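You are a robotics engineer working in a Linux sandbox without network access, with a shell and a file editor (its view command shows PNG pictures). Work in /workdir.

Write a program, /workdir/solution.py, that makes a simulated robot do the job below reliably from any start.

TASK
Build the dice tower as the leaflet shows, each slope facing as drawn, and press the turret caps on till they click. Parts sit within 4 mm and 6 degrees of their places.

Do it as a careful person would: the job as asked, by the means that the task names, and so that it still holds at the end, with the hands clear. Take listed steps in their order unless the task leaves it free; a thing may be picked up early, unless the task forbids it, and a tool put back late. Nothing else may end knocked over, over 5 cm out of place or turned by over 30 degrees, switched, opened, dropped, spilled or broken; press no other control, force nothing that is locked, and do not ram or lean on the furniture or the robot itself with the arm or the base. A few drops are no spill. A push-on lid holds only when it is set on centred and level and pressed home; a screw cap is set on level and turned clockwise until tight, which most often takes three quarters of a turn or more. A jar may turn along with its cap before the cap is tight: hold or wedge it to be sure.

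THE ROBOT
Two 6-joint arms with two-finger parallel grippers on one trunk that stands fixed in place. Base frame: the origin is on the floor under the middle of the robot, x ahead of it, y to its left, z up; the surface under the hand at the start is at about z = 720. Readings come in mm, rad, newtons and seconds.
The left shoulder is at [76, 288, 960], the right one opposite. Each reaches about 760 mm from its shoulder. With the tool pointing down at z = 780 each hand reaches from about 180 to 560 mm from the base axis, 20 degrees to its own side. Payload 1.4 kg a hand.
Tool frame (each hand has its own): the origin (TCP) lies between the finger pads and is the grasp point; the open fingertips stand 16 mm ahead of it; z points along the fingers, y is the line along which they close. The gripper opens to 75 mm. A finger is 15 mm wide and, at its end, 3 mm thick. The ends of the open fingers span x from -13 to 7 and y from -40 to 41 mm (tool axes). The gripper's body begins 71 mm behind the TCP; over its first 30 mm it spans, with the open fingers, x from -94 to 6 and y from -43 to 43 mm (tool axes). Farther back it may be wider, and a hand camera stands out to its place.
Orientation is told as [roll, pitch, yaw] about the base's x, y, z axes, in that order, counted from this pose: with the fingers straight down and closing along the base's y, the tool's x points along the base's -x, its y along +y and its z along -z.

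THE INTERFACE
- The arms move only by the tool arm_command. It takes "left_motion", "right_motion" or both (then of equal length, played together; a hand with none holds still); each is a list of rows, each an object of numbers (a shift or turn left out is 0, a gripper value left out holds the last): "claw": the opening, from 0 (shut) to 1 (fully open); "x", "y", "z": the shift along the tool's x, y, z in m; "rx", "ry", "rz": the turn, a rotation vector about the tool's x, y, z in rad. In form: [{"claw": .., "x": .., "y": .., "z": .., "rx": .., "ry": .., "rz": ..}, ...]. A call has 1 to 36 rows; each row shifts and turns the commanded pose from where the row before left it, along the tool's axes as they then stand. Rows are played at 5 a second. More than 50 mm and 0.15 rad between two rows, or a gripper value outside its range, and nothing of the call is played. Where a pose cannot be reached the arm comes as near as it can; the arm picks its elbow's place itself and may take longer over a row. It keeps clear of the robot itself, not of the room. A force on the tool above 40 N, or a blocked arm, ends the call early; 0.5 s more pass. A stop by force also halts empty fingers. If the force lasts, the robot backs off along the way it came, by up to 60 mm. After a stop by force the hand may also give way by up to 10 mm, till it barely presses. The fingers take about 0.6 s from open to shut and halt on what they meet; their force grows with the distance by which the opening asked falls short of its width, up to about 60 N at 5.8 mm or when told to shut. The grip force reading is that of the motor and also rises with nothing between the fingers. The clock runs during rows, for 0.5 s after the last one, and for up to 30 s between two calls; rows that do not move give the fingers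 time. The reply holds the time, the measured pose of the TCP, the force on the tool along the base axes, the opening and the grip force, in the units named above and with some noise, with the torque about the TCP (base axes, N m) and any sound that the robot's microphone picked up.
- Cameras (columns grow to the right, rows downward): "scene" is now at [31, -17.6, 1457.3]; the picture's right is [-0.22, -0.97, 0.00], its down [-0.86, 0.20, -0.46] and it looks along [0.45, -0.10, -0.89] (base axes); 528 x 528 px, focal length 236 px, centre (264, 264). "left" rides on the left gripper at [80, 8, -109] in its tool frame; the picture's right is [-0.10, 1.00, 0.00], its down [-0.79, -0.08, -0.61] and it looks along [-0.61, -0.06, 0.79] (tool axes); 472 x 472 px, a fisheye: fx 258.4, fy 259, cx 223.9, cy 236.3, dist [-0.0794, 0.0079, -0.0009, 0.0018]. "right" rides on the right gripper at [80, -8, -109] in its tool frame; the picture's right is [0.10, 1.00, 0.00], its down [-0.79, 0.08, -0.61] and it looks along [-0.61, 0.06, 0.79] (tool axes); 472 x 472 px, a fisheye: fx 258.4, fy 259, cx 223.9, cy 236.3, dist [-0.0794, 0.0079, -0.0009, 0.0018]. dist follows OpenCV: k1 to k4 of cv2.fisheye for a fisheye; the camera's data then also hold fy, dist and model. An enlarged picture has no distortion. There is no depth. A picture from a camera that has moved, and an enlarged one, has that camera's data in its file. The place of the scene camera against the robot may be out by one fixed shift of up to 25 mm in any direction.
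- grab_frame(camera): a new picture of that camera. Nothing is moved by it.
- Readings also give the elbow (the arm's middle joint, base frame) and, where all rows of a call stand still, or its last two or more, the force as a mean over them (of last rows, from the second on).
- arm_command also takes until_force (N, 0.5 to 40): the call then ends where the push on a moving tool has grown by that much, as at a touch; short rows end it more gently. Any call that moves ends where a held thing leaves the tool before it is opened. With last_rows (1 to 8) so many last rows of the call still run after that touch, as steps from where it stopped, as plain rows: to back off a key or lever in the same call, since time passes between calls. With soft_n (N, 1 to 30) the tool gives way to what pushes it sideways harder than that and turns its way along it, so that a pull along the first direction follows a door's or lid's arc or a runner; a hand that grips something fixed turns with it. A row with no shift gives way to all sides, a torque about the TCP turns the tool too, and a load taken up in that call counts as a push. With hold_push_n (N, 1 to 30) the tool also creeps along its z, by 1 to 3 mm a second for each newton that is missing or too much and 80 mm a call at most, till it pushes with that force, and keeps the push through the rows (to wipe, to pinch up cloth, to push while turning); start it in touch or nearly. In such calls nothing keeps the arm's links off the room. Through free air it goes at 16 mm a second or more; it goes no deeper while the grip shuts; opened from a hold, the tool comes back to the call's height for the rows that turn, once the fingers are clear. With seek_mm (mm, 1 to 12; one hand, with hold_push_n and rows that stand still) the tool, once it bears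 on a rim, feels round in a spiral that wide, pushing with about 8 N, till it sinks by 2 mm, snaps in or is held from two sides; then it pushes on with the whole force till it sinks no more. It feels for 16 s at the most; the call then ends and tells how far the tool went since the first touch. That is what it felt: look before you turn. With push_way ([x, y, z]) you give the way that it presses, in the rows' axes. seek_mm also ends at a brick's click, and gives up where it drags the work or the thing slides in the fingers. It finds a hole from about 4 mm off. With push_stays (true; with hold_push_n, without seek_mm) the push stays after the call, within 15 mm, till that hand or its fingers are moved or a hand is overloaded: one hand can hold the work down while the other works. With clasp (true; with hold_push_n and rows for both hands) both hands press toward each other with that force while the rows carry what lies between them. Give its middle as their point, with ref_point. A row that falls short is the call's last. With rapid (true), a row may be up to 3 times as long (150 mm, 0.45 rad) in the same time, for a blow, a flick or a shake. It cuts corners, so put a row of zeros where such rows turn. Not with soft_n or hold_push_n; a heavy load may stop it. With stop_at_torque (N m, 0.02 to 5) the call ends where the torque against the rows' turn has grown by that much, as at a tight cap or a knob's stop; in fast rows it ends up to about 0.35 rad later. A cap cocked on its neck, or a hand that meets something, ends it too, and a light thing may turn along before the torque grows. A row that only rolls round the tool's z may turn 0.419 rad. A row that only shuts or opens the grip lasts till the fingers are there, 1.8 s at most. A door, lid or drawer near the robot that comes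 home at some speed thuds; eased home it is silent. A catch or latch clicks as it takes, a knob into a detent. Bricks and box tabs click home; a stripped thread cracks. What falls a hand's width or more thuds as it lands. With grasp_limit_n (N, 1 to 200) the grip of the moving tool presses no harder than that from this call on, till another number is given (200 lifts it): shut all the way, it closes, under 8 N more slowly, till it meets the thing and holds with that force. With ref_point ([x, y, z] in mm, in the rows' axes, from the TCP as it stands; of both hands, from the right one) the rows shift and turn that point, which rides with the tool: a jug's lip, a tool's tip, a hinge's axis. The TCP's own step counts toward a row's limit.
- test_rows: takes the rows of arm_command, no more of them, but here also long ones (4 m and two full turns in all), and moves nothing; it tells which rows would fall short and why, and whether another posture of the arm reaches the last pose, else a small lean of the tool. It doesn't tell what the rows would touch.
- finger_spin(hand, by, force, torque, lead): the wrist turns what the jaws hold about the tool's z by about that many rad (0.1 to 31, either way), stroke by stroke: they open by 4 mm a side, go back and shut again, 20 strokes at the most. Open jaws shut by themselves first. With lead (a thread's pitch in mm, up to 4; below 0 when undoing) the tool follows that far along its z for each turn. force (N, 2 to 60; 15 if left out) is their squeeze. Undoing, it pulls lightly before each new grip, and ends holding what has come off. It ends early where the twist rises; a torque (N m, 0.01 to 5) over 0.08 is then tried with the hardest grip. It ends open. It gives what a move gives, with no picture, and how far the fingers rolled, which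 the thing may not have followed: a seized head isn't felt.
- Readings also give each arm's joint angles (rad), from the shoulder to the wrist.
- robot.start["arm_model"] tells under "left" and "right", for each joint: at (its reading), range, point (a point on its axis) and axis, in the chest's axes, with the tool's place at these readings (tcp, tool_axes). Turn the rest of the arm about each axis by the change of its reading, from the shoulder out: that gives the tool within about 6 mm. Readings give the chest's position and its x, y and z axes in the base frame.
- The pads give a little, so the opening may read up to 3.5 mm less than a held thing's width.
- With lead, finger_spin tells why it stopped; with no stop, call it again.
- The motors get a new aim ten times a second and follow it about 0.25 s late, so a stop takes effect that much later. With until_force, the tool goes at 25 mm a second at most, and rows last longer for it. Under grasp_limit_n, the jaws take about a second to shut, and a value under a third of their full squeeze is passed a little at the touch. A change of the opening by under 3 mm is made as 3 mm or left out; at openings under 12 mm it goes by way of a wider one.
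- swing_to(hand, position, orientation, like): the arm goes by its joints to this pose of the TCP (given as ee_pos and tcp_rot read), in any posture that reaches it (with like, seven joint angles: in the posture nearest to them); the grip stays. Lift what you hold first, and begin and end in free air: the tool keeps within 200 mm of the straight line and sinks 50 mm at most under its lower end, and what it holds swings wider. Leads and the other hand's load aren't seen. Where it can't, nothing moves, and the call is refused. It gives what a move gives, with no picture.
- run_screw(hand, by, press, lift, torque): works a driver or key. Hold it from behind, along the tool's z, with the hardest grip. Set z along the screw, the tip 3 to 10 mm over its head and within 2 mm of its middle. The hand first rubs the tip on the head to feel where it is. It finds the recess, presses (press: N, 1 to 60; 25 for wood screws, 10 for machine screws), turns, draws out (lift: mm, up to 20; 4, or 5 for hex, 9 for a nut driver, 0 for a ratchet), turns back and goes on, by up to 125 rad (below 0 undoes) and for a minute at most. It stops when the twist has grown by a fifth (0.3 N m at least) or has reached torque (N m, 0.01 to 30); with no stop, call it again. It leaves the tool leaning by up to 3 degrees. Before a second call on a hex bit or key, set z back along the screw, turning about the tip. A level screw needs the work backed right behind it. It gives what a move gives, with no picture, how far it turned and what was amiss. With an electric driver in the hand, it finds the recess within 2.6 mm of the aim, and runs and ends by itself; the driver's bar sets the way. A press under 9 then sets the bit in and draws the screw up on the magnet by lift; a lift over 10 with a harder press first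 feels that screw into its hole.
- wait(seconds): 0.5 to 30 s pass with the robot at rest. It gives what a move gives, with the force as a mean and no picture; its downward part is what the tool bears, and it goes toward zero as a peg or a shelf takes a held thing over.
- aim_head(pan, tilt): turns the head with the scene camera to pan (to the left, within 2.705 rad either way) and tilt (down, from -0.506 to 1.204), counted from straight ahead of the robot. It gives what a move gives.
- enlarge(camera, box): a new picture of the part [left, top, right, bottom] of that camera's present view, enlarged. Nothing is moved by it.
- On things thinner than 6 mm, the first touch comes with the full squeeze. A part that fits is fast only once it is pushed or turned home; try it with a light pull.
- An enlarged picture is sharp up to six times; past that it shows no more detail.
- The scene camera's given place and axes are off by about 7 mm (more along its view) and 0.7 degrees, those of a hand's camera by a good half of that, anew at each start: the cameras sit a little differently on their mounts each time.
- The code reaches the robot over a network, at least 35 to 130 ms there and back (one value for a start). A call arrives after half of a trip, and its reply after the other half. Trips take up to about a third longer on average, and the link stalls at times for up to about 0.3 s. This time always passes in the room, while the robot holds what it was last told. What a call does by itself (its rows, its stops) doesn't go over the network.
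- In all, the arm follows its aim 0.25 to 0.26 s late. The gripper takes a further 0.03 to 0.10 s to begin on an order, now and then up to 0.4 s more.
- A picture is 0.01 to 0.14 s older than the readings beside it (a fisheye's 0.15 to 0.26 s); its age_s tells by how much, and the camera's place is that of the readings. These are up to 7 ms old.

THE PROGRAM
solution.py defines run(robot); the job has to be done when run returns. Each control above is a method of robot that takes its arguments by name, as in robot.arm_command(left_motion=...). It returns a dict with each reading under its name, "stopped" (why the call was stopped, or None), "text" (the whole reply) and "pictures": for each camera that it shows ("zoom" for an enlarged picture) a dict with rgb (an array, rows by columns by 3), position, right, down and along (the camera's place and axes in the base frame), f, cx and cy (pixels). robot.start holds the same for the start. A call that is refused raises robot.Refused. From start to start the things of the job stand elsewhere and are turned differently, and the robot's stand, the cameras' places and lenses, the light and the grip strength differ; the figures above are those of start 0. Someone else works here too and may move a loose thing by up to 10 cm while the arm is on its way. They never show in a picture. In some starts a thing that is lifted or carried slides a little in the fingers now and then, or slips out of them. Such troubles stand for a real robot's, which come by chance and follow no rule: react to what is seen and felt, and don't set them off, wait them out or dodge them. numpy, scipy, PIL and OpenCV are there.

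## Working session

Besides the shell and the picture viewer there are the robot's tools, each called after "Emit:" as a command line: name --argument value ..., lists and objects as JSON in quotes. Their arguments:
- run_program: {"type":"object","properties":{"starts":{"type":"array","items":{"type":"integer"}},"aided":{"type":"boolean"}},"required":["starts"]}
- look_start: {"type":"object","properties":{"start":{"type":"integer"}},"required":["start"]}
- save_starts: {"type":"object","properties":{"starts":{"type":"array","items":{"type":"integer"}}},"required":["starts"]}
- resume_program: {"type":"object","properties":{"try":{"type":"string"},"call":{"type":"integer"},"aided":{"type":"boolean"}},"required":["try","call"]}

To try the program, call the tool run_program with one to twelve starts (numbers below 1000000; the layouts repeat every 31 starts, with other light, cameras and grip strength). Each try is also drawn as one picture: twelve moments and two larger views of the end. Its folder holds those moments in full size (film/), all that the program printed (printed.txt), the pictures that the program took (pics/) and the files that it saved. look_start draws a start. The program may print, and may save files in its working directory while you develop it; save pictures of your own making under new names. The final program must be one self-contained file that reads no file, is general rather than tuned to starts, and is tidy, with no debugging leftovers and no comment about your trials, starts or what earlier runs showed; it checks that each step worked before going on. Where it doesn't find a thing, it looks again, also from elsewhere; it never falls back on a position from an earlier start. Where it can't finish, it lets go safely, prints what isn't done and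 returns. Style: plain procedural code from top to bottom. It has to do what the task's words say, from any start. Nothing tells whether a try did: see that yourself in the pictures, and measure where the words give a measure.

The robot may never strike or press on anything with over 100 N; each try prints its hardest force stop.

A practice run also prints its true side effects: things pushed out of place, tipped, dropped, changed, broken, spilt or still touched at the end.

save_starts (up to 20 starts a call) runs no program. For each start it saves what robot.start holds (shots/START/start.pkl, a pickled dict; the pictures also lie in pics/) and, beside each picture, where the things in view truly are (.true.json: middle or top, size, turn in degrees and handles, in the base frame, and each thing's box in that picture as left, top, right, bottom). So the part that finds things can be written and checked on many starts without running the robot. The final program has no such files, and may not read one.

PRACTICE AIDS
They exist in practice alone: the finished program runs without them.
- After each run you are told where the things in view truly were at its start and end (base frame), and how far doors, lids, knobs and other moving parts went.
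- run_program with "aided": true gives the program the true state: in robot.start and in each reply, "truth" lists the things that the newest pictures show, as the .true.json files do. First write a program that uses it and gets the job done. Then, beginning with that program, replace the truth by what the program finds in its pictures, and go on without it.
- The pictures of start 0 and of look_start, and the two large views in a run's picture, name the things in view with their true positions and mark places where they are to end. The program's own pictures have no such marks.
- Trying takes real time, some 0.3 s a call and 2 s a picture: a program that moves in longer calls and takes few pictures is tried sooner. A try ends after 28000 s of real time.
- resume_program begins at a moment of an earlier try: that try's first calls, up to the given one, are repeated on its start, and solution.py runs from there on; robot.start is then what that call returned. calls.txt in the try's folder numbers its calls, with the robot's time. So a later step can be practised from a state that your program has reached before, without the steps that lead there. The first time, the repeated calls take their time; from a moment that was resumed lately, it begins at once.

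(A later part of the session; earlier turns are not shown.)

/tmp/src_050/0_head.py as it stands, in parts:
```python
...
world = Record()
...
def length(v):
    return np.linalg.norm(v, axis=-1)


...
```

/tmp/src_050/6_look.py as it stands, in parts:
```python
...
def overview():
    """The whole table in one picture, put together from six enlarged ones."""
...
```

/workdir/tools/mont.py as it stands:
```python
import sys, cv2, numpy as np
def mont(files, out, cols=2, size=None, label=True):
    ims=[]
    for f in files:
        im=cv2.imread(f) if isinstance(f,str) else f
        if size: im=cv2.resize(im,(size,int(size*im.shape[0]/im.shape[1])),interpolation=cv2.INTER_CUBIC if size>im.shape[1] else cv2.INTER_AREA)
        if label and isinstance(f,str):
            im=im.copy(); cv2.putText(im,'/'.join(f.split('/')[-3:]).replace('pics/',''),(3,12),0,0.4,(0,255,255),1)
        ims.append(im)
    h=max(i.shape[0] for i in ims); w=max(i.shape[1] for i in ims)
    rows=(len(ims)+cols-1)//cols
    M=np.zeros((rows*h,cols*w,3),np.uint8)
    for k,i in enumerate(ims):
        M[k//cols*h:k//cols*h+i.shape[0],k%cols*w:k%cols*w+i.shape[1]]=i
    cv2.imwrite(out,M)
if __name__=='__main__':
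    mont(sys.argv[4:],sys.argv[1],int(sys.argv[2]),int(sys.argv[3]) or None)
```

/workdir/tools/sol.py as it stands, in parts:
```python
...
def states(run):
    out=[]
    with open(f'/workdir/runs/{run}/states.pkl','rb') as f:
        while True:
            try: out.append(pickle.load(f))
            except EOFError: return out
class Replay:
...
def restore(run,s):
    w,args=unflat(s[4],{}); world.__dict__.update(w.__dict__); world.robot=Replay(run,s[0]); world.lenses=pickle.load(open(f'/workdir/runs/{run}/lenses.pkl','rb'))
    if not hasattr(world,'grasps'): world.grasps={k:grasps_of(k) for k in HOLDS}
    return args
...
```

```bash
cd /workdir && cat tools/tail.py; ls runs/049_start1; python3 tools/mont.py /tmp/m49.png 3 528 $(for n in 1 4 9; do ls runs/049_start$n/film/11*; done)
```

```text
import pickle, time, traceback, os
OPT = dict(m.split('=') for m in MODE if '=' in m)
D = Record(n=0, t=0.0, depth=0, trace=open('trace.txt', 'w', buffering=1), states={}, last=None, t0=time.time(), readings=[])
def say(*a): D.trace.write('%4d %6.1f %s%s\n' % (D.n, D.t, ' ' * D.depth, ' '.join(str(x) for x in a)))
def fmt(v, k=1): return '[' + ' '.join('%.*f' % (k, x) for x in np.ravel(v)) + ']'
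class Logged:
    def __init__(self, robot): self.robot = robot; self.start = robot.start; self.Refused = robot.Refused
    def __getattr__(self, name):
        def call(**kw):
            r = getattr(self.robot, name)(**kw); D.n += 1
            if 'time' in r:
                D.t = r['time']; D.last = r
                D.readings.append((D.n, name, {k: v for k, v in r.items() if k not in ('pictures', 'text', 'truth')}, [a.aim for a in getattr(world, 'arms', [])]))
                odd = {k: v for k, v in r.items() if not k.startswith(('left', 'right', 'chest', 'head', 'time', 'text', 'pictures', 'truth', 'stops')) and v is not None}
                odd.update({i: l for i, l in enumerate(r['text'].split('\n')) if not l.startswith(('left_', 'right_', 'chest', 'head', 'time')) and 'joints allow' not in l and 'so far' not in l and l.strip() and l not in getattr(D, 'told', ())})
                D.told = getattr(D, 'told', set()) | {l for l in odd.values() if isinstance(l, str) and not any(w in l for w in ('click', 'thud', 'sound', 'stop'))}
                if odd: say('!!', str(odd)[:200])
            if r.get('truth'): D.truth = r['truth']; D.readings.append((D.n, 'truth', D.truth, None))
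            return r
        return call
def state(*extra):
    return pickle.dumps((D.n, {k: v for k, v in world.__dict__.items() if k not in ('robot', 'lenses', 'grasps')}, extra))
def flat(x):
    if isinstance(x, Record): return ('R', {k: flat(v) for k, v in x.__dict__.items()}, id(x))
    if isinstance(x, (list, tuple)): return ('L' if isinstance(x, list) else 'T', [flat(v) for v in x])
    return ('V', x)
def unflat(x, seen):
    if x[0] == 'R':
        if x[2] not in seen: seen[x[2]] = Record(); seen[x[2]].__dict__.update({k: unflat(v, seen) for k, v in x[1].items()})
        return seen[x[2]]
    if x[0] in 'LT': return (list if x[0] == 'L' else tuple)(unflat(v, seen) for v in x[1])
    return x[1]
def snap(name, args):
    w = Record(**{k: v for k, v in world.__dict__.items() if k not in ('robot', 'lenses', 'grasps')})
    with open('states.pkl', 'ab') as f: pickle.dump((D.n, D.t, name, getattr(D, 'step', -1), flat([w, list(args)])), f)
def brief(x):
    if isinstance(x, Record):
        if hasattr(x, 'side'): return x.name
        if hasattr(x, 'failures'): return '%s@%s' % (x.kind, fmt([*x.pose[:3, 3], np.degrees(heading(x.pose)), np.degrees(np.arccos(min(x.pose[2, 2], 1)))], 0))
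        if hasattr(x, 'entries'): return 'step%d' % [i for i, s in enumerate(STEPS) if s.kind == x.kind and np.allclose(s.seat, x.seat)][0]
        if hasattr(x, 'aside'): return 'place%s' % fmt([*x.pose[:3, 3], np.degrees(heading(x.pose))], 0)
        if hasattr(x, 'width'): return 'grasp%s' % fmt([*moved(x.pose, (0, 0, PAD)), x.width], 0)
        return ''
    if isinstance(x, np.ndarray) and x.shape == (4, 4): return 'T%s' % fmt([*x[:3, 3], np.degrees(np.arccos(np.clip(-x[2, 2], -1, 1)))], 0)
    if isinstance(x, (float, np.floating)): return '%.2f' % x
    if isinstance(x, (bool, np.bool_, int, str)): return str(x)
    if isinstance(x, tuple): return ' '.join(brief(v) for v in x)
    return ''
def hook(name, before=True, after=None, keep=False):
    inner = globals()[name]
    def outer(*a, **k):
        if name == 'do_step': D.step = STEPS.index(open_steps()[0])
        if keep: snap(name, a)
        if before: say(name, brief(a), D.step if name == 'do_step' else '')
        D.depth += 1; t0 = time.process_time(); n0 = D.n; p0 = [x.pose.copy() for x in a if hasattr(x, 'failures')]
        try: r = inner(*a, **k)
        except (Trouble, Replan, ValueError) as e:
            if not hasattr(e, 'told'): e.told = True; say('RAISE', name, repr(e), traceback.format_exc() if isinstance(e, ValueError) else '')
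            raise
        finally: D.depth -= 1
        told = after and after(r, a, Record(cpu=time.process_time() - t0, calls=D.n - n0, p0=p0))
        if told not in (None, ''): say('=', name, told)
        return r
    globals()[name] = outer
def change(a, b): s = to_step(inverse(a) @ b); return fmt(b[:3, 3] - a[:3, 3]) + fmt(np.degrees(a[:3, :3] @ s[3:]))
for name in ('take', 'drag', 'set_down', 'build_in', 'survey', 'back_off', 'hunt', 'look_closely', 'put_back', 'find_tower', 'let_go', 'post_watch', 'hover_at', 'first_survey'): hook(name, keep=name in ('survey', 'post_watch', 'hunt', 'look_closely', 'drag', 'check_seat'))
hook('do_step', keep=True)
hook('check_seat', True, lambda r, a, i: '%s %s' % (r, D.fit), True)
hook('plan_hop', False, lambda r, a, i: 'None ' + brief(a[0]) if r is None else brief((r.arm, Record(pose=inverse(a[0].pose) @ r.tools[0], width=r.width), r.tools[0], r.place, r.tools[1], len(r.tools) // 2)) + ' q' + fmt(joints_for(r.arm, r.tools[0]), 2) + fmt(joints_for(r.arm, r.tools[1]), 2) + ' cpu %.1f' % i.cpu, True)
hook('line_up', False, lambda r, a, i: '%.2f in %d' % (r, i.calls))
hook('lower_to', True, lambda r, a, i: '%s h %.1f' % (r, height_over(a[1], a[0].held)))
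hook('push_on', False, lambda r, a, i: fmt(a[1]) + ' z %.1f F' % hand_pose(a[0])[2, 3] + fmt(D.last[a[0].name + '_contact_force']) + (' h %.1f' % height_over(open_steps()[0], a[0].held) if a[0].held else ''))
hook('enter', False, lambda r, a, i: '%s h %.1f' % (r, height_over(a[1], a[0].held)))
_jiggle = jiggle
def jiggle(arm, step, down, aside, *more):
    c = KINDS[step.kind].model.corners; h = height_over(step, arm.held); _jiggle(arm, step, down, aside, *more)
    say('= jiggle', down, aside, 'h %.1f -> %.1f top %.1f' % (h, height_over(step, arm.held), height_over(step, arm.held, c[c[:, 2] == 0])), 'off', fmt((inverse(entry_pose(step, arm.held, 0)) @ arm.held.pose)[:2, 3]))
hook('set_fingers', False, lambda r, a, i: '%.1f -> %.1f' % (a[1], a[0].gap))
hook('route', False, lambda r, a, i: '%s %d cpu %.1f' % (a[0].name, len(r), i.cpu))
hook('sight_base', False, lambda r, a, i: bool(r))
hook('calibrate_arms', False, lambda r, a, i: ' '.join(fmt(x.offsets * 1e3, 0) for x in world.arms))
hook('search_table', False, lambda r, a, i: ' '.join(brief(t) for t in loose_parts()) + ' cpu %.1f' % i.cpu)
_identify, _fit, _follow = identify, fit, follow
def identify(*a, **k):
    r = _identify(*a, **k); D.q = getattr(D, 'q', [])[-1:] + [r[1]]; return r
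def fit(views, bodies, *a, **k):
    _fit(views, bodies, *a, **k); D.fit = ' '.join('%.0f/%d' % (b.agree * 100, b.count) for b in bodies)
def follow(arm, path, *a, **k):
    r = _follow(arm, path, *a, **k)
    if OPT.get('moves'): say('.', arm.name, len(path), 'miss', fmt(hand_pose(arm)[:3, 3] - tool_pose(arm, np.array(path[-1]))[:3, 3]), fmt((joints_now(arm) - path[-1]) * 1e3, 0))
    return r
NAMES = {'dice tower base':'base','dice ramp':'ramp','dice chute':'chute','corner post':'post','wall panel':'wall','window panel':'window','gate panel':'gate','tower crown':'crown','end fence':'fence','turret cap':'cap'}
def vs_truth(part):
    c = [np.array(t['centre']) for t in getattr(D, 'truth', []) if NAMES.get(t.get('name')) == part.kind and 'centre' in t]
    return ' vs truth ' + fmt(min((middle_of(part) - x for x in c), key=length)) if c else ''
hook('look_at_part', False, lambda r, a, i: '%s q %.2f %s tilt %.1f' % (r, D.q[-1], change(i.p0[0], a[1].pose), np.degrees(np.arccos(min(a[1].pose[2, 2], 1)))) + vs_truth(a[1]), True)
hook('find_in_fingers', False, lambda r, a, i: '%s q %.2f grip %s' % (r, D.q[-1], fmt(to_step(a[0].grip) * (1, 1, 1, 57.3, 57.3, 57.3))) + vs_truth(a[0].held), True)
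hook('allow_for_sliding', False, lambda r, a, i: 'SLID ' + change(i.p0[0], a[1].pose) if length(i.p0[0][:3, 3] - a[1].pose[:3, 3]) > 1 else '')
hook('look_at_work', False, lambda r, a, i: '%s d %s in base %s cpu %.1f' % (D.fit, change(i.p0[0], a[1].pose), fmt(to_step(inverse(the_base().pose) @ a[1].pose) * (1, 1, 1, 57.3, 57.3, 57.3)), i.cpu) + vs_truth(a[1]), True)
_run, _open_steps, _persist, _set_up, _get_bearings = run, open_steps, persist, set_up, get_bearings
D.order = eval('list(%s)' % OPT.get('steps', 'range(17)'))
def open_steps():
    left = _open_steps(); return [STEPS[k] for k in D.order if STEPS[k] in left]
def persist():
    try: _persist()
    except Trouble as e:
        if not OPT.get('skip') or open_steps()[0].kind not in ('fence', 'cap', *PANELS): raise
        print('skipping', e); D.order.remove(STEPS.index(open_steps()[0]))
        for arm in world.arms: withdraw(arm)
def resumed(robot):
    folder, n = OPT['resume'].split(':'); folder = '/workdir/runs/' + folder
    world.lenses = pickle.load(open(folder + '/lenses.pkl', 'rb')); world.grasps = {kind: grasps_of(kind) for kind in HOLDS}; world.robot = robot
    with open(folder + '/states.pkl', 'rb') as f:
        while True:
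            s = pickle.load(f)
            if s[0] == int(n) and s[2] == 'do_step': break
    world.__dict__.update(unflat(s[4], {})[0].__dict__); D.n, D.t = s[0], s[1]
    for part in built_in(): part.step = min(STEPS, key=lambda k: (k.kind != part.kind, length(k.seat[:3, 3] - part.seat[:3, 3])))
def set_up(robot):
    (resumed if 'resume' in OPT else _set_up)(robot); pickle.dump(world.lenses, open('lenses.pkl', 'wb'))
def get_bearings():
    if 'resume' not in OPT: _get_bearings()
#EXTRA
def run(robot):
    try: _run(Logged(robot))
    except Exception: print(traceback.format_exc()[-700:]); say(traceback.format_exc())
    finally:
        pickle.dump(D.readings, open('readings.pkl', 'wb')); print('calls', D.n, 'sim', D.t, 'real %.0f cpu %.0f' % (time.time() - D.t0, time.process_time()))
calls.txt
film
film.png
lenses.pkl
pics
printed.txt
readings.pkl
solution.py
states.pkl
trace.txt
```

View /tmp/m49.png

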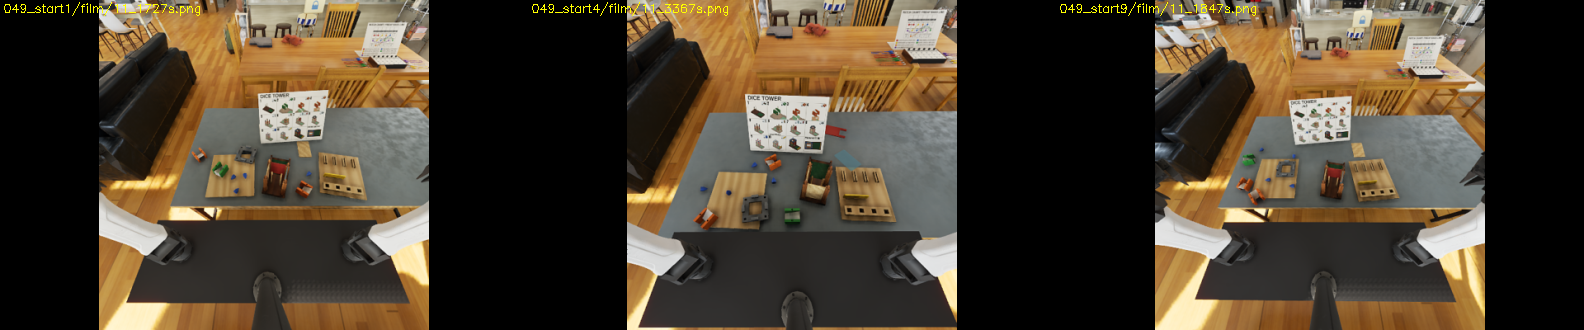

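```bash
cd /workdir && awk '/FORCED DROP/{c++} c==1' runs/049_start9/trace.txt | grep -vE "= route|= set_fingers|let_go|back_off" | cut -c1-190 | head -120
```

```text
 367  637.6   FORCED DROP 8 9
 368  638.4   RAISE build_in Trouble('the right arm did not get there (forced: the held thing left the tool)') 
 369  640.1 survey  
 376  645.1  = search_table window@[518 -289 728 3 0] gate@[524 -399 728 3 0] fence@[402 -281 728 93 0] crown@[523 225 728 -2 0] chute@[411 464 719 -13 0] chute@[333 367 728 -142 0] ramp@[60
 376  645.1 do_step  8
 376  645.1  look_closely wall@[327 -408 788 168 102] 
 381  701.6   RAISE look_closely Trouble('the wall is not where it seemed to be') 
 382  733.2 survey  
 389  739.8  = search_table window@[518 -289 728 3 0] gate@[524 -399 728 3 0] fence@[402 -281 728 93 0] crown@[523 225 728 -2 0] chute@[411 464 719 -13 0] chute@[333 367 728 -142 0] ramp@[60
 389  739.8 do_step  8
 389  739.8  hunt wall 
 395  739.8 do_step  8
 395  739.8  look_closely wall@[445 185 763 -92 89] 
 401  854.5   RAISE look_closely Trouble('the wall is not where it seemed to be') 
 402  886.1 survey  
 410  896.7  = search_table window@[518 -289 728 3 0] gate@[524 -399 728 3 0] fence@[402 -281 728 93 0] crown@[523 225 728 -2 0] chute@[411 464 719 -13 0] chute@[333 367 728 -142 0] ramp@[60
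 410  896.7 do_step  8
 410  896.7  look_closely wall@[447 186 759 -92 88] 
 416  962.5   RAISE look_closely Trouble('the wall is not where it seemed to be') 
 417  994.2 survey  
 425 1005.3  = search_table window@[518 -289 728 3 0] gate@[524 -399 728 3 0] fence@[402 -281 728 93 0] crown@[523 225 728 -2 0] chute@[411 464 719 -13 0] chute@[333 367 728 -142 0] ramp@[60
 425 1005.3 do_step  8
 425 1005.3  look_closely wall@[321 -401 805 154 115] 
 431 1065.0   RAISE look_closely Trouble('the wall is not where it seemed to be') 
 432 1089.8 survey  
 440 1099.0  = search_table window@[518 -289 728 3 0] gate@[524 -399 728 3 0] fence@[402 -281 728 93 0] crown@[523 225 728 -2 0] chute@[411 464 719 -13 0] chute@[333 367 728 -142 0] ramp@[60
 440 1099.0 do_step  8
 440 1099.0  look_closely wall@[312 -242 861 -97 153] 
 442 1135.9  RAISE do_step Replan() 
 442 1135.9 do_step  8
 442 1135.9  = plan_hop None wall@[354 -346 730 -177 90]
 442 1135.9  = plan_hop None wall@[354 -346 730 -177 90]
 442 1135.9  = plan_hop None wall@[283 -286 722 -177 90]
 442 1135.9  = plan_hop None wall@[279 -326 722 -177 90]
 442 1135.9  = plan_hop None wall@[283 -246 722 -177 90]
 442 1135.9  = plan_hop None wall@[283 -206 722 -177 90]
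 442 1135.9  = plan_hop None wall@[279 -366 722 -177 90]
 442 1135.9  = plan_hop None wall@[287 -166 722 -177 90]
 442 1135.9  = plan_hop None wall@[279 -406 722 -177 90]
 442 1135.9  = plan_hop None wall@[275 -446 722 -177 90]
 442 1135.9  = plan_hop None wall@[287 -126 722 -177 90]
 442 1135.9  = plan_hop None wall@[275 -486 722 -177 90]
 442 1135.9  = plan_hop None wall@[275 -526 722 -177 90]
 442 1135.9  = plan_hop None wall@[287 -86 722 -177 90]
 442 1135.9  = plan_hop None wall@[271 -566 722 -177 90]
 442 1135.9  = plan_hop right grasp[37 3 39 13] T[227 -574 729 58] place[271 -606 722 -177] T[227 -574 729 58] 1 q[-1.39 1.24 1.38 1.14 -0.87 -0.42][-1.39 1.24 1.38 1.14 -0.87 -0.42] cpu 0.7
 442 1135.9  RAISE do_step Trouble('no way to take the wall') 
 443 1167.5 survey  
 450 1174.1  = search_table window@[518 -289 728 3 0] gate@[524 -399 728 3 0] fence@[402 -281 728 93 0] crown@[523 225 728 -2 0] chute@[411 464 719 -13 0] chute@[333 367 728 -142 0] ramp@[60
 450 1174.1 do_step  8
 450 1174.1  look_closely wall@[354 -346 730 -177 90] 
 456 1229.5   RAISE look_closely Trouble('the wall is not where it seemed to be') 
 456 1229.5 survey  
 464 1268.6  = search_table window@[518 -289 728 3 0] gate@[524 -399 728 3 0] fence@[402 -281 728 93 0] crown@[523 225 728 -2 0] chute@[411 464 719 -13 0] chute@[333 367 728 -142 0] ramp@[60
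 464 1268.6 do_step  8
 464 1268.6  look_closely wall@[320 -399 807 154 115] 
 470 1349.4   RAISE look_closely Trouble('the wall is not where it seemed to be') 
 470 1349.4 survey  
 478 1360.9  = search_table window@[518 -289 728 3 0] gate@[524 -399 728 3 0] fence@[402 -281 728 93 0] crown@[523 225 728 -2 0] chute@[411 464 719 -13 0] chute@[333 367 728 -142 0] ramp@[60
 478 1360.9 do_step  8
 478 1360.9  hunt wall 
 484 1360.9 do_step  8
 484 1360.9  look_closely wall@[311 -241 863 -97 153] 
 490 1473.4   RAISE look_closely Trouble('the wall is not where it seemed to be') 
 492 1513.0 do_step  9
 492 1513.0  = plan_hop right grasp[0 0 118 4] T[514 -289 853 30] place[373 -110 743 -12] T[369 -110 868 30] 1 q[0.02 0.49 1.77 0.36 -0.02 -0.03][0.65 0.23 2.05 0.50 0.39 0.79] cpu 0.2
 492 1513.0  take right window@[518 -289 728 3 0] 4 T[514 -289 853 30] 
 496 1520.6   = look_at_part True q 0.85 [2.1 -2.2 -2.5][-4.9 -1.2 -0.5] tilt 5.1 vs truth [-0.8 -16.5 -2.3]
 498 1523.9   = line_up 1.77 in 2
 500 1526.5   = look_at_part True q 0.75 [-1.9 -2.6 1.6][-0.3 0.4 0.5] tilt 5.3 vs truth [-2.3 -18.8 -0.7]
 502 1529.8   = line_up 0.97 in 2
 505 1534.3   = find_in_fingers True q 0.75 grip [62.0 0.1 108.5 0.1 -148.3 0.2] vs truth [-2.9 -17.9 0.2]
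 505 1534.3  build_in right place[373 -110 743 -12] T[369 -110 868 30] 
```

```bash
cd /workdir && awk '/FORCED DROP/{c++} c==1' runs/049_start1/trace.txt | grep -vE "= route|= set_fingers|let_go|back_off" | cut -c1-190 | head -50
```

```text
 355  621.8   FORCED DROP 7 5
 356  622.6   RAISE build_in Trouble('the right arm did not get there (forced: the held thing left the tool)') 
 356  622.6 survey  
 363  627.7  = search_table window@[523 -417 728 -10 0] wall@[513 -471 728 -10 0] gate@[504 -525 728 -10 0] fence@[413 -381 728 80 0] crown@[577 125 728 76 0] chute@[335 -200 720 55 0] chute
 363  627.7 do_step  7
 363  627.7  = plan_hop right grasp[20 -0 118 4] T[528 -473 852 40] place[376 -5 743 -13] T[391 -8 867 40] 1 q[-0.38 0.55 1.75 0.15 -0.13 -0.16][0.87 0.50 1.73 0.56 0.61 0.98] cpu 0.4
 363  627.7  take right wall@[513 -471 728 -10 0] 4 T[528 -473 852 40] 
 367  664.5   = look_at_part True q 0.81 [3.9 -2.9 3.2][-0.6 -0.3 0.1] tilt 0.6 vs truth [-6.9 -1.0 3.7]
 368  666.3   = line_up 0.68 in 1
 370  668.1   = look_at_part True q 0.82 [0.2 0.9 -0.0][0.0 0.1 0.1] tilt 0.6 vs truth [-6.7 -0.1 3.7]
 371  669.9   = line_up 1.14 in 1
 373  672.3   = look_at_part True q 0.77 [-0.4 -0.9 -0.1][-0.0 -0.1 -0.5] tilt 0.6 vs truth [-7.2 -1.0 3.5]
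 377  678.9   = line_up 0.89 in 4
 380  683.1   = find_in_fingers True q 0.77 grip [91.5 -0.1 87.0 0.2 -140.1 -0.1] vs truth [-6.3 -0.6 3.5]
 380  683.1  build_in right place[376 -5 743 -13] T[391 -8 867 40] 
 382  690.9   = find_in_fingers True q 0.77 grip [91.7 -0.3 87.2 0.0 -139.9 -0.2] vs truth [-8.4 0.3 0.2]
 382  690.9   post_watch right step7 
 383  699.0    hover_at right step7 156 1.30 
 386  699.0     = look_at_work 88/1527 89/1300 93/1187 89/1689 92/1275 90/635 d [0.1 -0.2 0.3][-0.0 -0.2 -0.2] in base [-1.1 47.1 201.8 -0.1 0.1 -0.2] cpu 0.8 vs truth [-8.4 -0.1 0.6]
 387  702.5     = line_up 1.13 in 0
 390  702.5     = look_at_work 88/1513 90/1229 93/1092 90/1639 91/1305 88/641 d [-0.1 0.1 0.1][0.1 0.1 -0.0] in base [2.1 45.5 183.3 0.3 -0.2 -0.2] cpu 0.8 vs truth [-8.9 1.4 0.3]
 391  705.6   = enter True h 147.7
 391  705.6   lower_to right step7 143 
 392  707.2   = lower_to True h 142.6
 392  707.2    hover_at right step7 135 0.60 
 395  707.2     = look_at_work 89/1692 90/1270 93/1204 90/1495 90/1388 89/650 d [-0.1 -0.1 -0.2][-0.0 0.0 0.0] in base [-0.8 46.5 165.6 0.0 0.1 -0.1] cpu 0.9 vs truth [-8.9 0.5 0.4]
 398  713.8     = line_up 0.65 in 3
 401  713.8     = look_at_work 89/1655 88/1187 93/1205 91/1473 89/1413 90/672 d [-0.0 0.2 0.1][0.1 -0.1 0.0] in base [0.6 45.0 160.3 -0.6 0.0 -0.3] cpu 0.9 vs truth [-9.2 1.0 0.8]
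 402  717.0   = enter True h 130.7
 402  717.0   lower_to right step7 0 
 409  732.1   = lower_to True h -0.8
 410  733.7   = push_on [0.0 0.0 -6.0] z 867.9 F[0.3 0.5 3.6] h -1.5
 413  739.5   check_seat right wall@[375 -3 742 -13 0] step7 
 416  739.5    = look_at_work 87/1498 92/1102 93/1274 86/1076 88/1134 88/386 d [0.9 -0.6 1.6][-0.0 -0.3 -0.1] in base [0.4 45.2 23.4 -0.1 -0.3 0.1] cpu 0.9 vs truth [-10.7 2.1 1.6]
 416  739.5   = check_seat True 89/370
 416  739.5 do_step  8
 416  739.5  look_closely wall@[582 -507 769 134 68] 
 419  754.6  RAISE do_step Replan() 
 419  754.6 do_step  8
 419  754.6  = plan_hop right grasp[-25 -1 21 22] T[495 -446 768 56] place[529 -431 765 -10] T[495 -446 768 56] 1 q[-0.49 0.77 2.35 -0.94 -0.20 1.39][-0.49 0.77 2.35 -0.94 -0.20 1.39] cpu 0.
 419  754.6  take right wall@[529 -431 765 -10 90] 21.87 T[495 -446 768 56] 
 424  799.9   = look_at_part False q 0.29 [0.0 0.0 0.0][0.0 0.0 0.0] tilt 90.0 vs truth [-120.2 -245.4 42.9]
 424  799.9   RAISE take Trouble('the wall is not where it was') 
 425  803.8 survey  
 433  814.1  = search_table window@[523 -417 728 -10 0] gate@[504 -525 728 -10 0] fence@[413 -381 728 80 0] crown@[577 125 728 76 0] chute@[335 -200 720 55 0] chute@[567 415 720 43 0] ramp@[
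 433  814.1 do_step  8
 433  814.1  look_closely wall@[512 -408 762 -10 90] 
 436  827.7  RAISE do_step Replan() 
 436  827.7 do_step  8
 436  827.7  = plan_hop right grasp[-25 -1 67 17] T[473 -462 770 56] place[514 -399 767 -8] T[473 -462 770 56] 1 q[-0.46 0.70 2.44 -0.88 -0.49 -1.72][-0.46 0.70 2.44 -0.88 -0.49 -1.72] cpu 0
```

```bash
cd /workdir && awk '/FORCED DROP/{c++} c==1' runs/049_start1/trace.txt | awk '$1>=436' | grep -vE "= route|= set_fingers|let_go|back_off|search_table|plan_hop None" | cut -c1-170 | head -40; echo ......; awk '/FORCED DROP/{c++} c>=1' runs/049_start4/trace.txt | grep -E "FORCED|RAISE|drag|look_closely|hunt|look_at_part|!!" | grep -v Replan | cut -c1-170 | head -90
```

```text
 436  827.7  RAISE do_step Replan() 
 436  827.7 do_step  8
 436  827.7  = plan_hop right grasp[-25 -1 67 17] T[473 -462 770 56] place[514 -399 767 -8] T[473 -462 770 56] 1 q[-0.46 0.70 2.44 -0.88 -0.49 -1.72][-0.46 0.70 2.44 -0.8
 436  827.7  take right wall@[514 -399 767 -8 93] 17.25 T[473 -462 770 56] 
 440  844.6   = look_at_part True q 0.18 [49.2 157.9 -45.8][1.0 -8.2 97.0] tilt 89.3 vs truth [-7.9 7.7 -0.4]
 440  844.6   RAISE take Replan() 
 440  844.6 do_step  8
 440  844.6  RAISE do_step Trouble('no way to take the wall') 
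 442  860.0 survey  
 450  870.0 do_step  8
 450  870.0  look_closely wall@[564 -241 722 88 90] 
 453  883.6  RAISE do_step Replan() 
 453  883.6 do_step  8
 453  883.6  RAISE do_step Trouble('no way to take the wall') 
 454  893.9 survey  
 462  903.2 do_step  8
 462  903.2  look_closely wall@[562 -249 722 90 90] 
 465  916.9  RAISE do_step Replan() 
 465  916.9 do_step  8
 465  916.9  RAISE do_step Trouble('no way to take the wall') 
 466  927.9 survey  
 474  936.8 do_step  8
 474  936.8  look_closely wall@[562 -251 722 90 90] 
 477  951.1  RAISE do_step Replan() 
 477  951.1 do_step  8
 477  951.1  RAISE do_step Trouble('no way to take the wall') 
 478  961.1 survey  
 485  969.4 do_step  8
 485  969.4  look_closely wall@[564 -248 722 90 90] 
 487  981.7  RAISE do_step Replan() 
 487  981.7 do_step  8
 487  981.7  RAISE do_step Trouble('no way to take the wall') 
 487  981.7 survey  
 494  999.5 do_step  8
 494  999.5  look_closely wall@[693 -251 722 -90 90] 
 496 1011.1  RAISE do_step Replan() 
 496 1011.1 do_step  8
 496 1011.1  RAISE do_step Trouble('no way to take the wall') 
 496 1011.1 survey  
 503 1027.7 do_step  8
......
 335  583.4   FORCED DROP 7 6
 336  584.2   RAISE build_in Trouble('the right arm did not get there (forced: the held thing left the tool)') 
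 344  591.1  look_closely wall@[432 -355 746 177 0] 
 350  663.0   = look_at_part True q 0.96 [-0.3 -4.3 -2.9][-0.3 0.2 -0.1] tilt 0.4 vs truth [16.7 8.7 -2.4]
 353  667.6   = look_at_part True q 0.89 [0.5 -0.6 -0.5][-0.0 0.0 0.0] tilt 0.4 vs truth [17.2 8.2 -2.9]
 426  801.5   = look_at_part False q 0.19 [0.0 0.0 0.0][0.0 0.0 0.0] tilt 4.6 vs truth [-193.3 -117.9 70.1]
 426  801.5   RAISE take Trouble('the wall is not where it was') 
 435  811.3  look_closely wall@[703 -269 721 -121 90] 
 438  850.7  drag wall@[703 -272 722 -121 90] right T[651 -248 738 28]  
 442  873.5   = look_at_part True q 0.66 [0.2 -0.6 -1.1][-0.0 -0.1 -0.3] tilt 90.1 vs truth [13.1 17.2 -1.3]
 455  902.3   = look_at_part True q 0.43 [-22.4 -16.6 -2.2][0.1 -0.2 -39.4] tilt 90.0 vs truth [19.9 12.7 -2.2]
 455  902.3  drag wall@[592 -590 722 -161 90] right T[580 -506 739 23]  
 459  922.6   = look_at_part True q 0.75 [0.4 0.1 -1.2][-0.3 0.0 -0.3] tilt 90.3 vs truth [20.7 13.0 -1.5]
 467  945.8   = look_at_part True q 0.82 [9.3 6.1 -0.8][-0.7 0.6 0.1] tilt 90.4 vs truth [23.0 0.8 -1.3]
 471  955.8   = look_at_part True q 0.92 [-2.1 1.5 0.5][0.1 0.4 -0.4] tilt 89.8 vs truth [21.3 2.4 0.8]
 475  961.9   = look_at_part True q 0.72 [0.3 -0.5 -0.4][-0.0 -0.3 -0.2] tilt 89.9 vs truth [21.7 2.0 0.2]
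 551 1125.8   = look_at_part False q 0.12 [0.0 0.0 0.0][0.0 0.0 0.0] tilt 0.0 vs truth [-100.9 -31.3 66.5]
 551 1125.8   RAISE take Trouble('the window is not where it was') 
 560 1133.4  hunt window 
 566 1133.4  look_closely window@[547 196 840 -85 147] 
 572 1229.5   RAISE look_closely Trouble('the window is not where it seemed to be') 
 581 1271.0  hunt window 
 587 1271.0  look_closely window@[569 -150 733 -137 50] 
 597 1428.9   = look_at_part False q 0.26 [0.0 0.0 0.0][0.0 0.0 0.0] tilt 91.6 vs truth [20.1 170.1 24.0]
 597 1428.9   RAISE take Trouble('the window is not where it was') 
 606 1445.5  hunt window 
 612 1445.5  look_closely window@[225 120 732 2 90] 
 619 1559.5   RAISE look_closely Trouble('the window is not where it seemed to be') 
 628 1597.8  hunt window 
 634 1597.8  look_closely window@[594 124 751 -145 74] 
 639 1706.4   RAISE look_closely Trouble('the window is not where it seemed to be') 
 647 1720.3  hunt window 
 653 1720.3  look_closely window@[227 119 722 2 90] 
 659 1824.2   = look_at_part False q 0.30 [0.0 0.0 0.0][0.0 0.0 0.0] tilt 98.1 vs truth [-324.4 326.9 12.8]
 659 1824.2   RAISE take Trouble('the window is not where it was') 
 668 1836.8  look_closely window@[224 117 738 2 90] 
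 674 1883.2   = look_at_part False q 0.24 [0.0 0.0 0.0][0.0 0.0 0.0] tilt 93.1 vs truth [-323.2 327.1 15.8]
 674 1883.2   RAISE take Trouble('the window is not where it was') 
 684 1897.8  look_closely window@[224 114 743 2 90] 
 691 1945.6   = look_at_part False q 0.32 [0.0 0.0 0.0][0.0 0.0 0.0] tilt 98.2 vs truth [-325.4 324.3 9.5]
 691 1945.6   RAISE take Trouble('the window is not where it was') 
 701 1959.5  look_closely window@[222 113 757 2 109] 
 711 2060.5   = look_at_part False q 0.24 [0.0 0.0 0.0][0.0 0.0 0.0] tilt 104.7 vs truth [-306.9 374.9 42.3]
 711 2060.5   RAISE take Trouble('the window is not where it was') 
 718 2078.7   = look_at_part False q 0.26 [0.0 0.0 0.0][0.0 0.0 0.0] tilt 0.0 vs truth [-20.5 -97.2 48.5]
 718 2078.7   RAISE take Trouble('the gate is not where it was') 
 727 2086.2  look_closely gate@[492 -378 742 -170 91] 
 729 2122.3  drag gate@[489 -377 745 -170 90] right T[471 -299 763 11]  
 733 2149.8   = look_at_part True q 0.91 [0.9 0.4 -0.6][-0.4 0.4 -0.3] tilt 90.1 vs truth [15.1 12.4 -2.0]
 736 2157.2   !! {'stopped': 'stopped in row 14 (right hand): the force on the tool passed its limit at 40 N (the readings are from after the stop); the commanded pose is
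 737 2158.0   RAISE drag Trouble('the right arm did not get there (stopped in row 14 (right hand): the force on the tool passed its limit at 40 N (the readings are from a
 747 2167.6  hunt gate 
 753 2167.6  look_closely gate@[549 -428 732 -171 86] 
 755 2233.8  drag gate@[551 -431 726 -171 86] right T[532 -352 748 23]  
 759 2256.7   = look_at_part True q 0.87 [1.6 -1.1 0.5][-0.6 0.1 -0.3] tilt 87.1 vs truth [16.6 13.2 -2.2]
 767 2271.4   = look_at_part True q 0.85 [-9.9 3.4 -1.4][0.2 0.2 -5.0] tilt 89.8 vs truth [17.9 14.8 -1.2]
 767 2271.4  drag gate@[592 -480 722 -176 90] right T[581 -400 739 23]  
 771 2287.9   = look_at_part True q 0.94 [-0.1 0.1 -1.6][-0.1 0.1 -0.2] tilt 90.1 vs truth [18.0 15.0 -1.7]
 780 2306.3   = look_at_part True q 0.94 [0.6 21.2 -1.4][0.1 0.1 -8.2] tilt 89.9 vs truth [20.4 11.6 -1.2]
 780 2306.3  drag gate@[544 -599 722 175 90] right T[564 -549 739 23]  
 784 2322.5   = look_at_part True q 0.92 [0.0 -0.3 -1.7][0.0 0.1 -0.3] tilt 90.0 vs truth [20.8 11.3 -1.7]
 793 2346.1   = look_at_part True q 0.82 [-5.3 9.3 -1.4][-0.0 0.2 -15.3] tilt 90.1 vs truth [19.6 0.7 -1.4]
 793 2346.1  drag gate@[185 -635 722 160 90] right T[218 -594 739 23]  
 797 2365.2   = look_at_part True q 0.83 [-0.0 -0.2 -1.2][-0.0 0.5 -0.1] tilt 90.2 vs truth [19.6 0.4 -1.5]
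 806 2388.1   = look_at_part True q 0.78 [4.2 -4.4 -1.1][-0.0 0.0 7.0] tilt 90.0 vs truth [21.2 12.2 -1.1]
 806 2388.1  drag gate@[522 -602 722 167 90] right T[500 -548 734 52]  
 810 2410.0   = look_at_part True q 0.90 [0.1 -1.9 -0.8][-0.3 0.2 -0.0] tilt 90.4 vs truth [21.3 10.3 -1.2]
 815 2423.5   !! {'stopped': 'stopped in row 27 (right hand): the force on the tool passed its limit at 40 N (the readings are from after the stop); the commanded pose is
 816 2424.4   RAISE drag Trouble('the right arm did not get there (stopped in row 27 (right hand): the force on the tool passed its limit at 40 N (the readings are from a
 825 2432.8  look_closely gate@[527 -592 721 165 90] 
 827 2442.2  drag gate@[524 -594 722 166 90] right T[503 -540 734 52]  
 831 2467.6   = look_at_part True q 0.92 [0.8 -3.1 -0.9][-0.2 0.2 0.0] tilt 90.3 vs truth [20.7 10.8 -1.2]
 839 2490.1   = look_at_part True q 0.90 [2.2 1.1 2.7][0.1 -0.4 -1.4] tilt 89.8 vs truth [12.1 20.2 2.9]
 839 2490.1  drag gate@[782 -304 722 164 90] right T[763 -251 734 52]  
 844 2517.0   = look_at_part True q 0.82 [1.6 2.3 -0.7][0.2 -0.4 -0.1] tilt 89.7 vs truth [13.8 22.5 -0.4]
 851 2528.2   = look_at_part True q 0.93 [-5.7 -8.2 -0.2][0.2 -0.5 0.1] tilt 89.7 vs truth [14.3 21.8 0.1]
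 851 2528.2  drag gate@[783 -302 722 164 90] right T[764 -249 734 52]  
 855 2546.1   = look_at_part True q 0.80 [0.0 0.5 -0.5][0.2 -0.4 0.0] tilt 89.7 vs truth [14.3 22.3 -0.2]
 862 2557.1   = look_at_part True q 0.94 [-4.9 -4.5 -0.0][0.2 -0.5 -0.1] tilt 89.7 vs truth [13.8 22.2 0.4]
 862 2557.1  RAISE do_step Trouble('no way to take the gate') 
 877 2593.3  look_closely gate@[783 -302 722 164 90] 
 879 2604.1  drag gate@[783 -302 722 164 90] right T[764 -247 734 52]  
 883 2628.3   = look_at_part True q 0.92 [-1.3 -2.2 2.7][0.0 -0.2 -0.2] tilt 89.9 vs truth [12.4 19.6 2.8]
 892 2654.0   = look_at_part False q 0.12 [0.0 0.0 0.0][0.0 0.0 0.0] tilt 90.0 vs truth [-291.6 -290.9 0.0]
 892 2654.0  look_closely gate@[476 -616 722 164 90] 
 895 2674.5   RAISE look_closely Trouble('the gate is not where it seemed to be') 
 903 2677.7  look_closely gate@[780 -300 723 164 90] 
 906 2716.7  drag gate@[782 -303 722 164 90] right T[763 -250 734 52]  
 910 2738.7   = look_at_part True q 0.81 [0.2 -1.8 -0.5][0.1 -0.6 -0.1] tilt 89.8 vs truth [14.7 20.5 -0.2]
 917 2750.2   = look_at_part True q 0.93 [-4.6 -2.6 -0.5][0.2 -0.5 0.0] tilt 89.7 vs truth [13.9 21.2 -0.1]
```

```bash
cd /workdir && sed -n 1,110p src/2_vision.py; grep -n "leaflet\|rack" src/1_parts.py
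```

```text
# ---------------------------------------------------------------- fitting models to pictures

def link(pose, mm=0.0, degrees=0.0):
    """A pose that a fit may change, with its doubt along and about its own axes."""
    return Record(pose=pose.copy(), doubt=np.r_[np.ones(3) * mm, np.radians(np.ones(3) * degrees)])


def hinge(pose, point, mm, degrees, axes=np.eye(4)):
    """A chain for a pose that is in doubt about a given point, along and about the axes of the room or of another pose."""
    frame = shift(*point - axes[:3, 3]) @ axes
    return [link(frame, mm, degrees), link(np.linalg.solve(frame, pose))]


def chained(chain):
    T = np.eye(4)
    for part in chain:
        T = T @ part.pose
    return T


def body(shape, chain):
    return Record(model=shape, chain=chain)


def camera_pose(picture):
    u, _, v = np.linalg.svd(np.array([picture["right"], picture["down"], picture["along"]]).T)
    T = shift(*picture["position"])
    T[:3, :3] = u @ v
    return T


def as_view(picture, chain):
    light = cv2.GaussianBlur(picture["rgb"].astype(np.float32) ** 1.5 / 16, (0, 0), 0.7)
    return Record(rgb=picture["rgb"], light=light, chain=chain, far=None, f=picture["f"],
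                  centre=np.array([picture["cx"], picture["cy"]]) - 0.5, size=np.array(light.shape[1::-1]))


def pixels(view, points):
    """Where points, given in the camera's frame, lie in an enlarged picture."""
    return view.centre + view.f * points[..., :2] / np.maximum(points[..., 2:], 1e-3)


def hidden(solids, eyes, points):
    """Which of the points have one of the solids between them and the eye. A solid around the eye doesn't count."""
    hit = np.zeros(len(points), bool)
    reach, ray = length(eyes - points), unit(eyes - points)
    for piece in solids:
        middle = piece.points.mean(0)
        radius = length(piece.points - middle).max()
        ahead = ((middle - points) * ray).sum(1)
        i = np.flatnonzero(~hit & (length(middle - points) ** 2 - ahead ** 2 < radius ** 2) & (ahead > -radius))
        if len(i):
            rate = ray[i] @ piece.planes[:, :3].T
            t = -(points[i] @ piece.planes[:, :3].T + piece.planes[:, 3] + 0.15) / np.where(np.abs(rate) < 1e-9, 1e-9, rate)
            enter, leave = np.where(rate <= -1e-9, t, 0).max(1), np.where(rate > -1e-9, t, 1e9).min(1)
            hit[i] = (np.maximum(enter, 0) < leave) & (leave < reach[i])
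    return hit


def facing_edges(shape, eyes):
    ray = unit(eyes[..., None, :] - shape.edges)
    left, right = (ray * shape.left).sum(-1), (ray * shape.right).sum(-1)
    across = np.abs((ray * shape.along).sum(-1)) < 0.985
    return np.where(shape.smooth, left * right < 0, np.maximum(left, right) > 0.02) & across


def in_sight(view, thing, points, i, screens):
    """Those of the thing's points, numbered i, that lie in the picture with nothing in front of them."""
    pose, camera = chained(thing.chain), chained(view.chain)
    u = pixels(view, moved(inverse(camera) @ pose, points[i]))
    i = i[((u > 4) & (u < view.size - 5)).all(1)]
    for screen in screens:
        if len(i):
            into = inverse(chained(screen.chain))
            i = i[~hidden(screen.model.solids, moved(into, camera[:3, 3]), moved(into @ pose, points[i]))]
    return i


def seen_edges(view, thing, screens):
    eye = moved(inverse(chained(thing.chain)), chained(view.chain)[:3, 3])
    return in_sight(view, thing, thing.model.edges, np.flatnonzero(facing_edges(thing.model, eye)), screens)


def trace(view, thing, i):
    """Edge points in the picture: pixels, normals, places before the camera, and pixels along the normal per mm."""
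    into = inverse(chained(view.chain)) @ chained(thing.chain)
    places = moved(into, thing.model.edges[i])
    u = pixels(view, places)
    slope = np.stack([pixels(view, places + 0.01 * axis) - u for axis in np.eye(3)], -1) * 100
    way = unit(np.einsum("nij,nj->ni", slope, thing.model.along[i] @ into[:3, :3].T))
    normal = np.c_[-way[:, 1], way[:, 0]]
    return u, normal, places, np.einsum("nij,ni->nj", slope, normal)


def nearest_edge(view, u, normal, reach):
    """How many pixels along its normal each point is from a step in colour, and how strong that is."""
    offsets = np.arange(-2 * reach - 1, 2 * reach + 2) * 0.5
    strip = 0
    for aside in (-1.5, 0, 1.5):
        p = ((u + aside * normal[:, ::-1] * (1, -1))[:, None] + normal[:, None] * offsets[:, None]).astype(np.float32)
        strip = strip + cv2.remap(view.light, p[..., 0], p[..., 1], cv2.INTER_LINEAR, borderMode=cv2.BORDER_REPLICATE)
    step = length((strip[:, 2:] - strip[:, :-2]) / (strip.mean(1, keepdims=True) + 60))
    peak = (step[:, 1:-1] >= step[:, :-2]) & (step[:, 1:-1] > step[:, 2:])
    k = np.argmax(peak * np.sqrt(np.minimum(step[:, 1:-1], 0.25)) * np.exp(-(offsets[2:-2] / reach) ** 2), axis=1)
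    row = np.arange(len(u))
    a, b, c = step[row, k], step[row, k + 1], step[row, k + 2]
    return offsets[k + 2] + 0.25 * np.clip((a - c) / np.minimum(a - 2 * b + c, -1e-6), -1, 1), b * peak[row, k]

140:def rack_model(stock):
194:KINDS.update(rack=kind_of(rack_model([]), "board"), full_rack=kind_of(rack_model(STOCK), "board"),
195:             leaflet=kind_of(model([block((19 * k, 170), (-215, 215), (33 * k, 33 * k + 33)) for k in range(8)], 50)),
214:# The leaflet's steps. The base's x runs from the tower to the tray, and an unturned slope falls along it.
```

```bash
cd /workdir/tools && nproc && cat > chg.py <<'E'
from sol import *
def over_at(r,n):
    calls=[int(l.split()[0]) for l in open(f'/workdir/runs/{r}/calls.txt') if 'enlarge' in l]
    starts=[c for c in calls if all(c+k in calls for k in range(6)) and c-1 not in calls]
    c=min(c for c in starts if c>n); world.robot=Replay(r,c-1); return overview(),c
if __name__=='__main__':
  ims=[]
  for r,n,ref in (('049_start9',369,'049_start9'),('049_start4',552,'049_start4'),('050_start94',835,'049_start1')):
    s=[s for s in states(ref) if s[2]=='survey'][0]; restore(ref,s)
    v0,c0=over_at(r,20); v1,c1=over_at(r,n); print(r,c0,c1,v0.f,v1.f,v0.centre,v1.centre,v0.size,v1.size)
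    k=v1.f/v0.f; a=cv2.warpAffine(v0.rgb,np.c_[np.eye(2)*k,v1.centre-k*v0.centre],tuple(int(x) for x in v1.size))
    A,B=[cv2.GaussianBlur(x.astype(np.float32),(0,0),1.5) for x in (a,v1.rgb)]
    d=length(A-B); print(np.percentile(d,[25,50,75,90]))
    ims+=[a[:,:,::-1],v1.rgb[:,:,::-1],cv2.cvtColor((d*6).clip(0,255).astype(np.uint8),cv2.COLOR_GRAY2BGR)]
  mont(ims,'/tmp/chg.png',3,640)
E
python3 chg.py
```

```text
2
049_start9 44 371 859.7 859.7 [713.1 370.7] [717.3 354.3] [1423  800] [1443  833]
[ 1.66  3.58 10.97 68.55]
049_start4 43 555 855.7 855.7 [713.7 368.4] [690.  361.7] [1421  798] [1445  822]
[ 1.52  3.25 12.67 68.49]
050_start94 44 836 855.1 855.1 [711.9 368.4] [711.9 386.5] [1421  799] [1414  795]
[ 1.46  3.19 11.   54.89]
```

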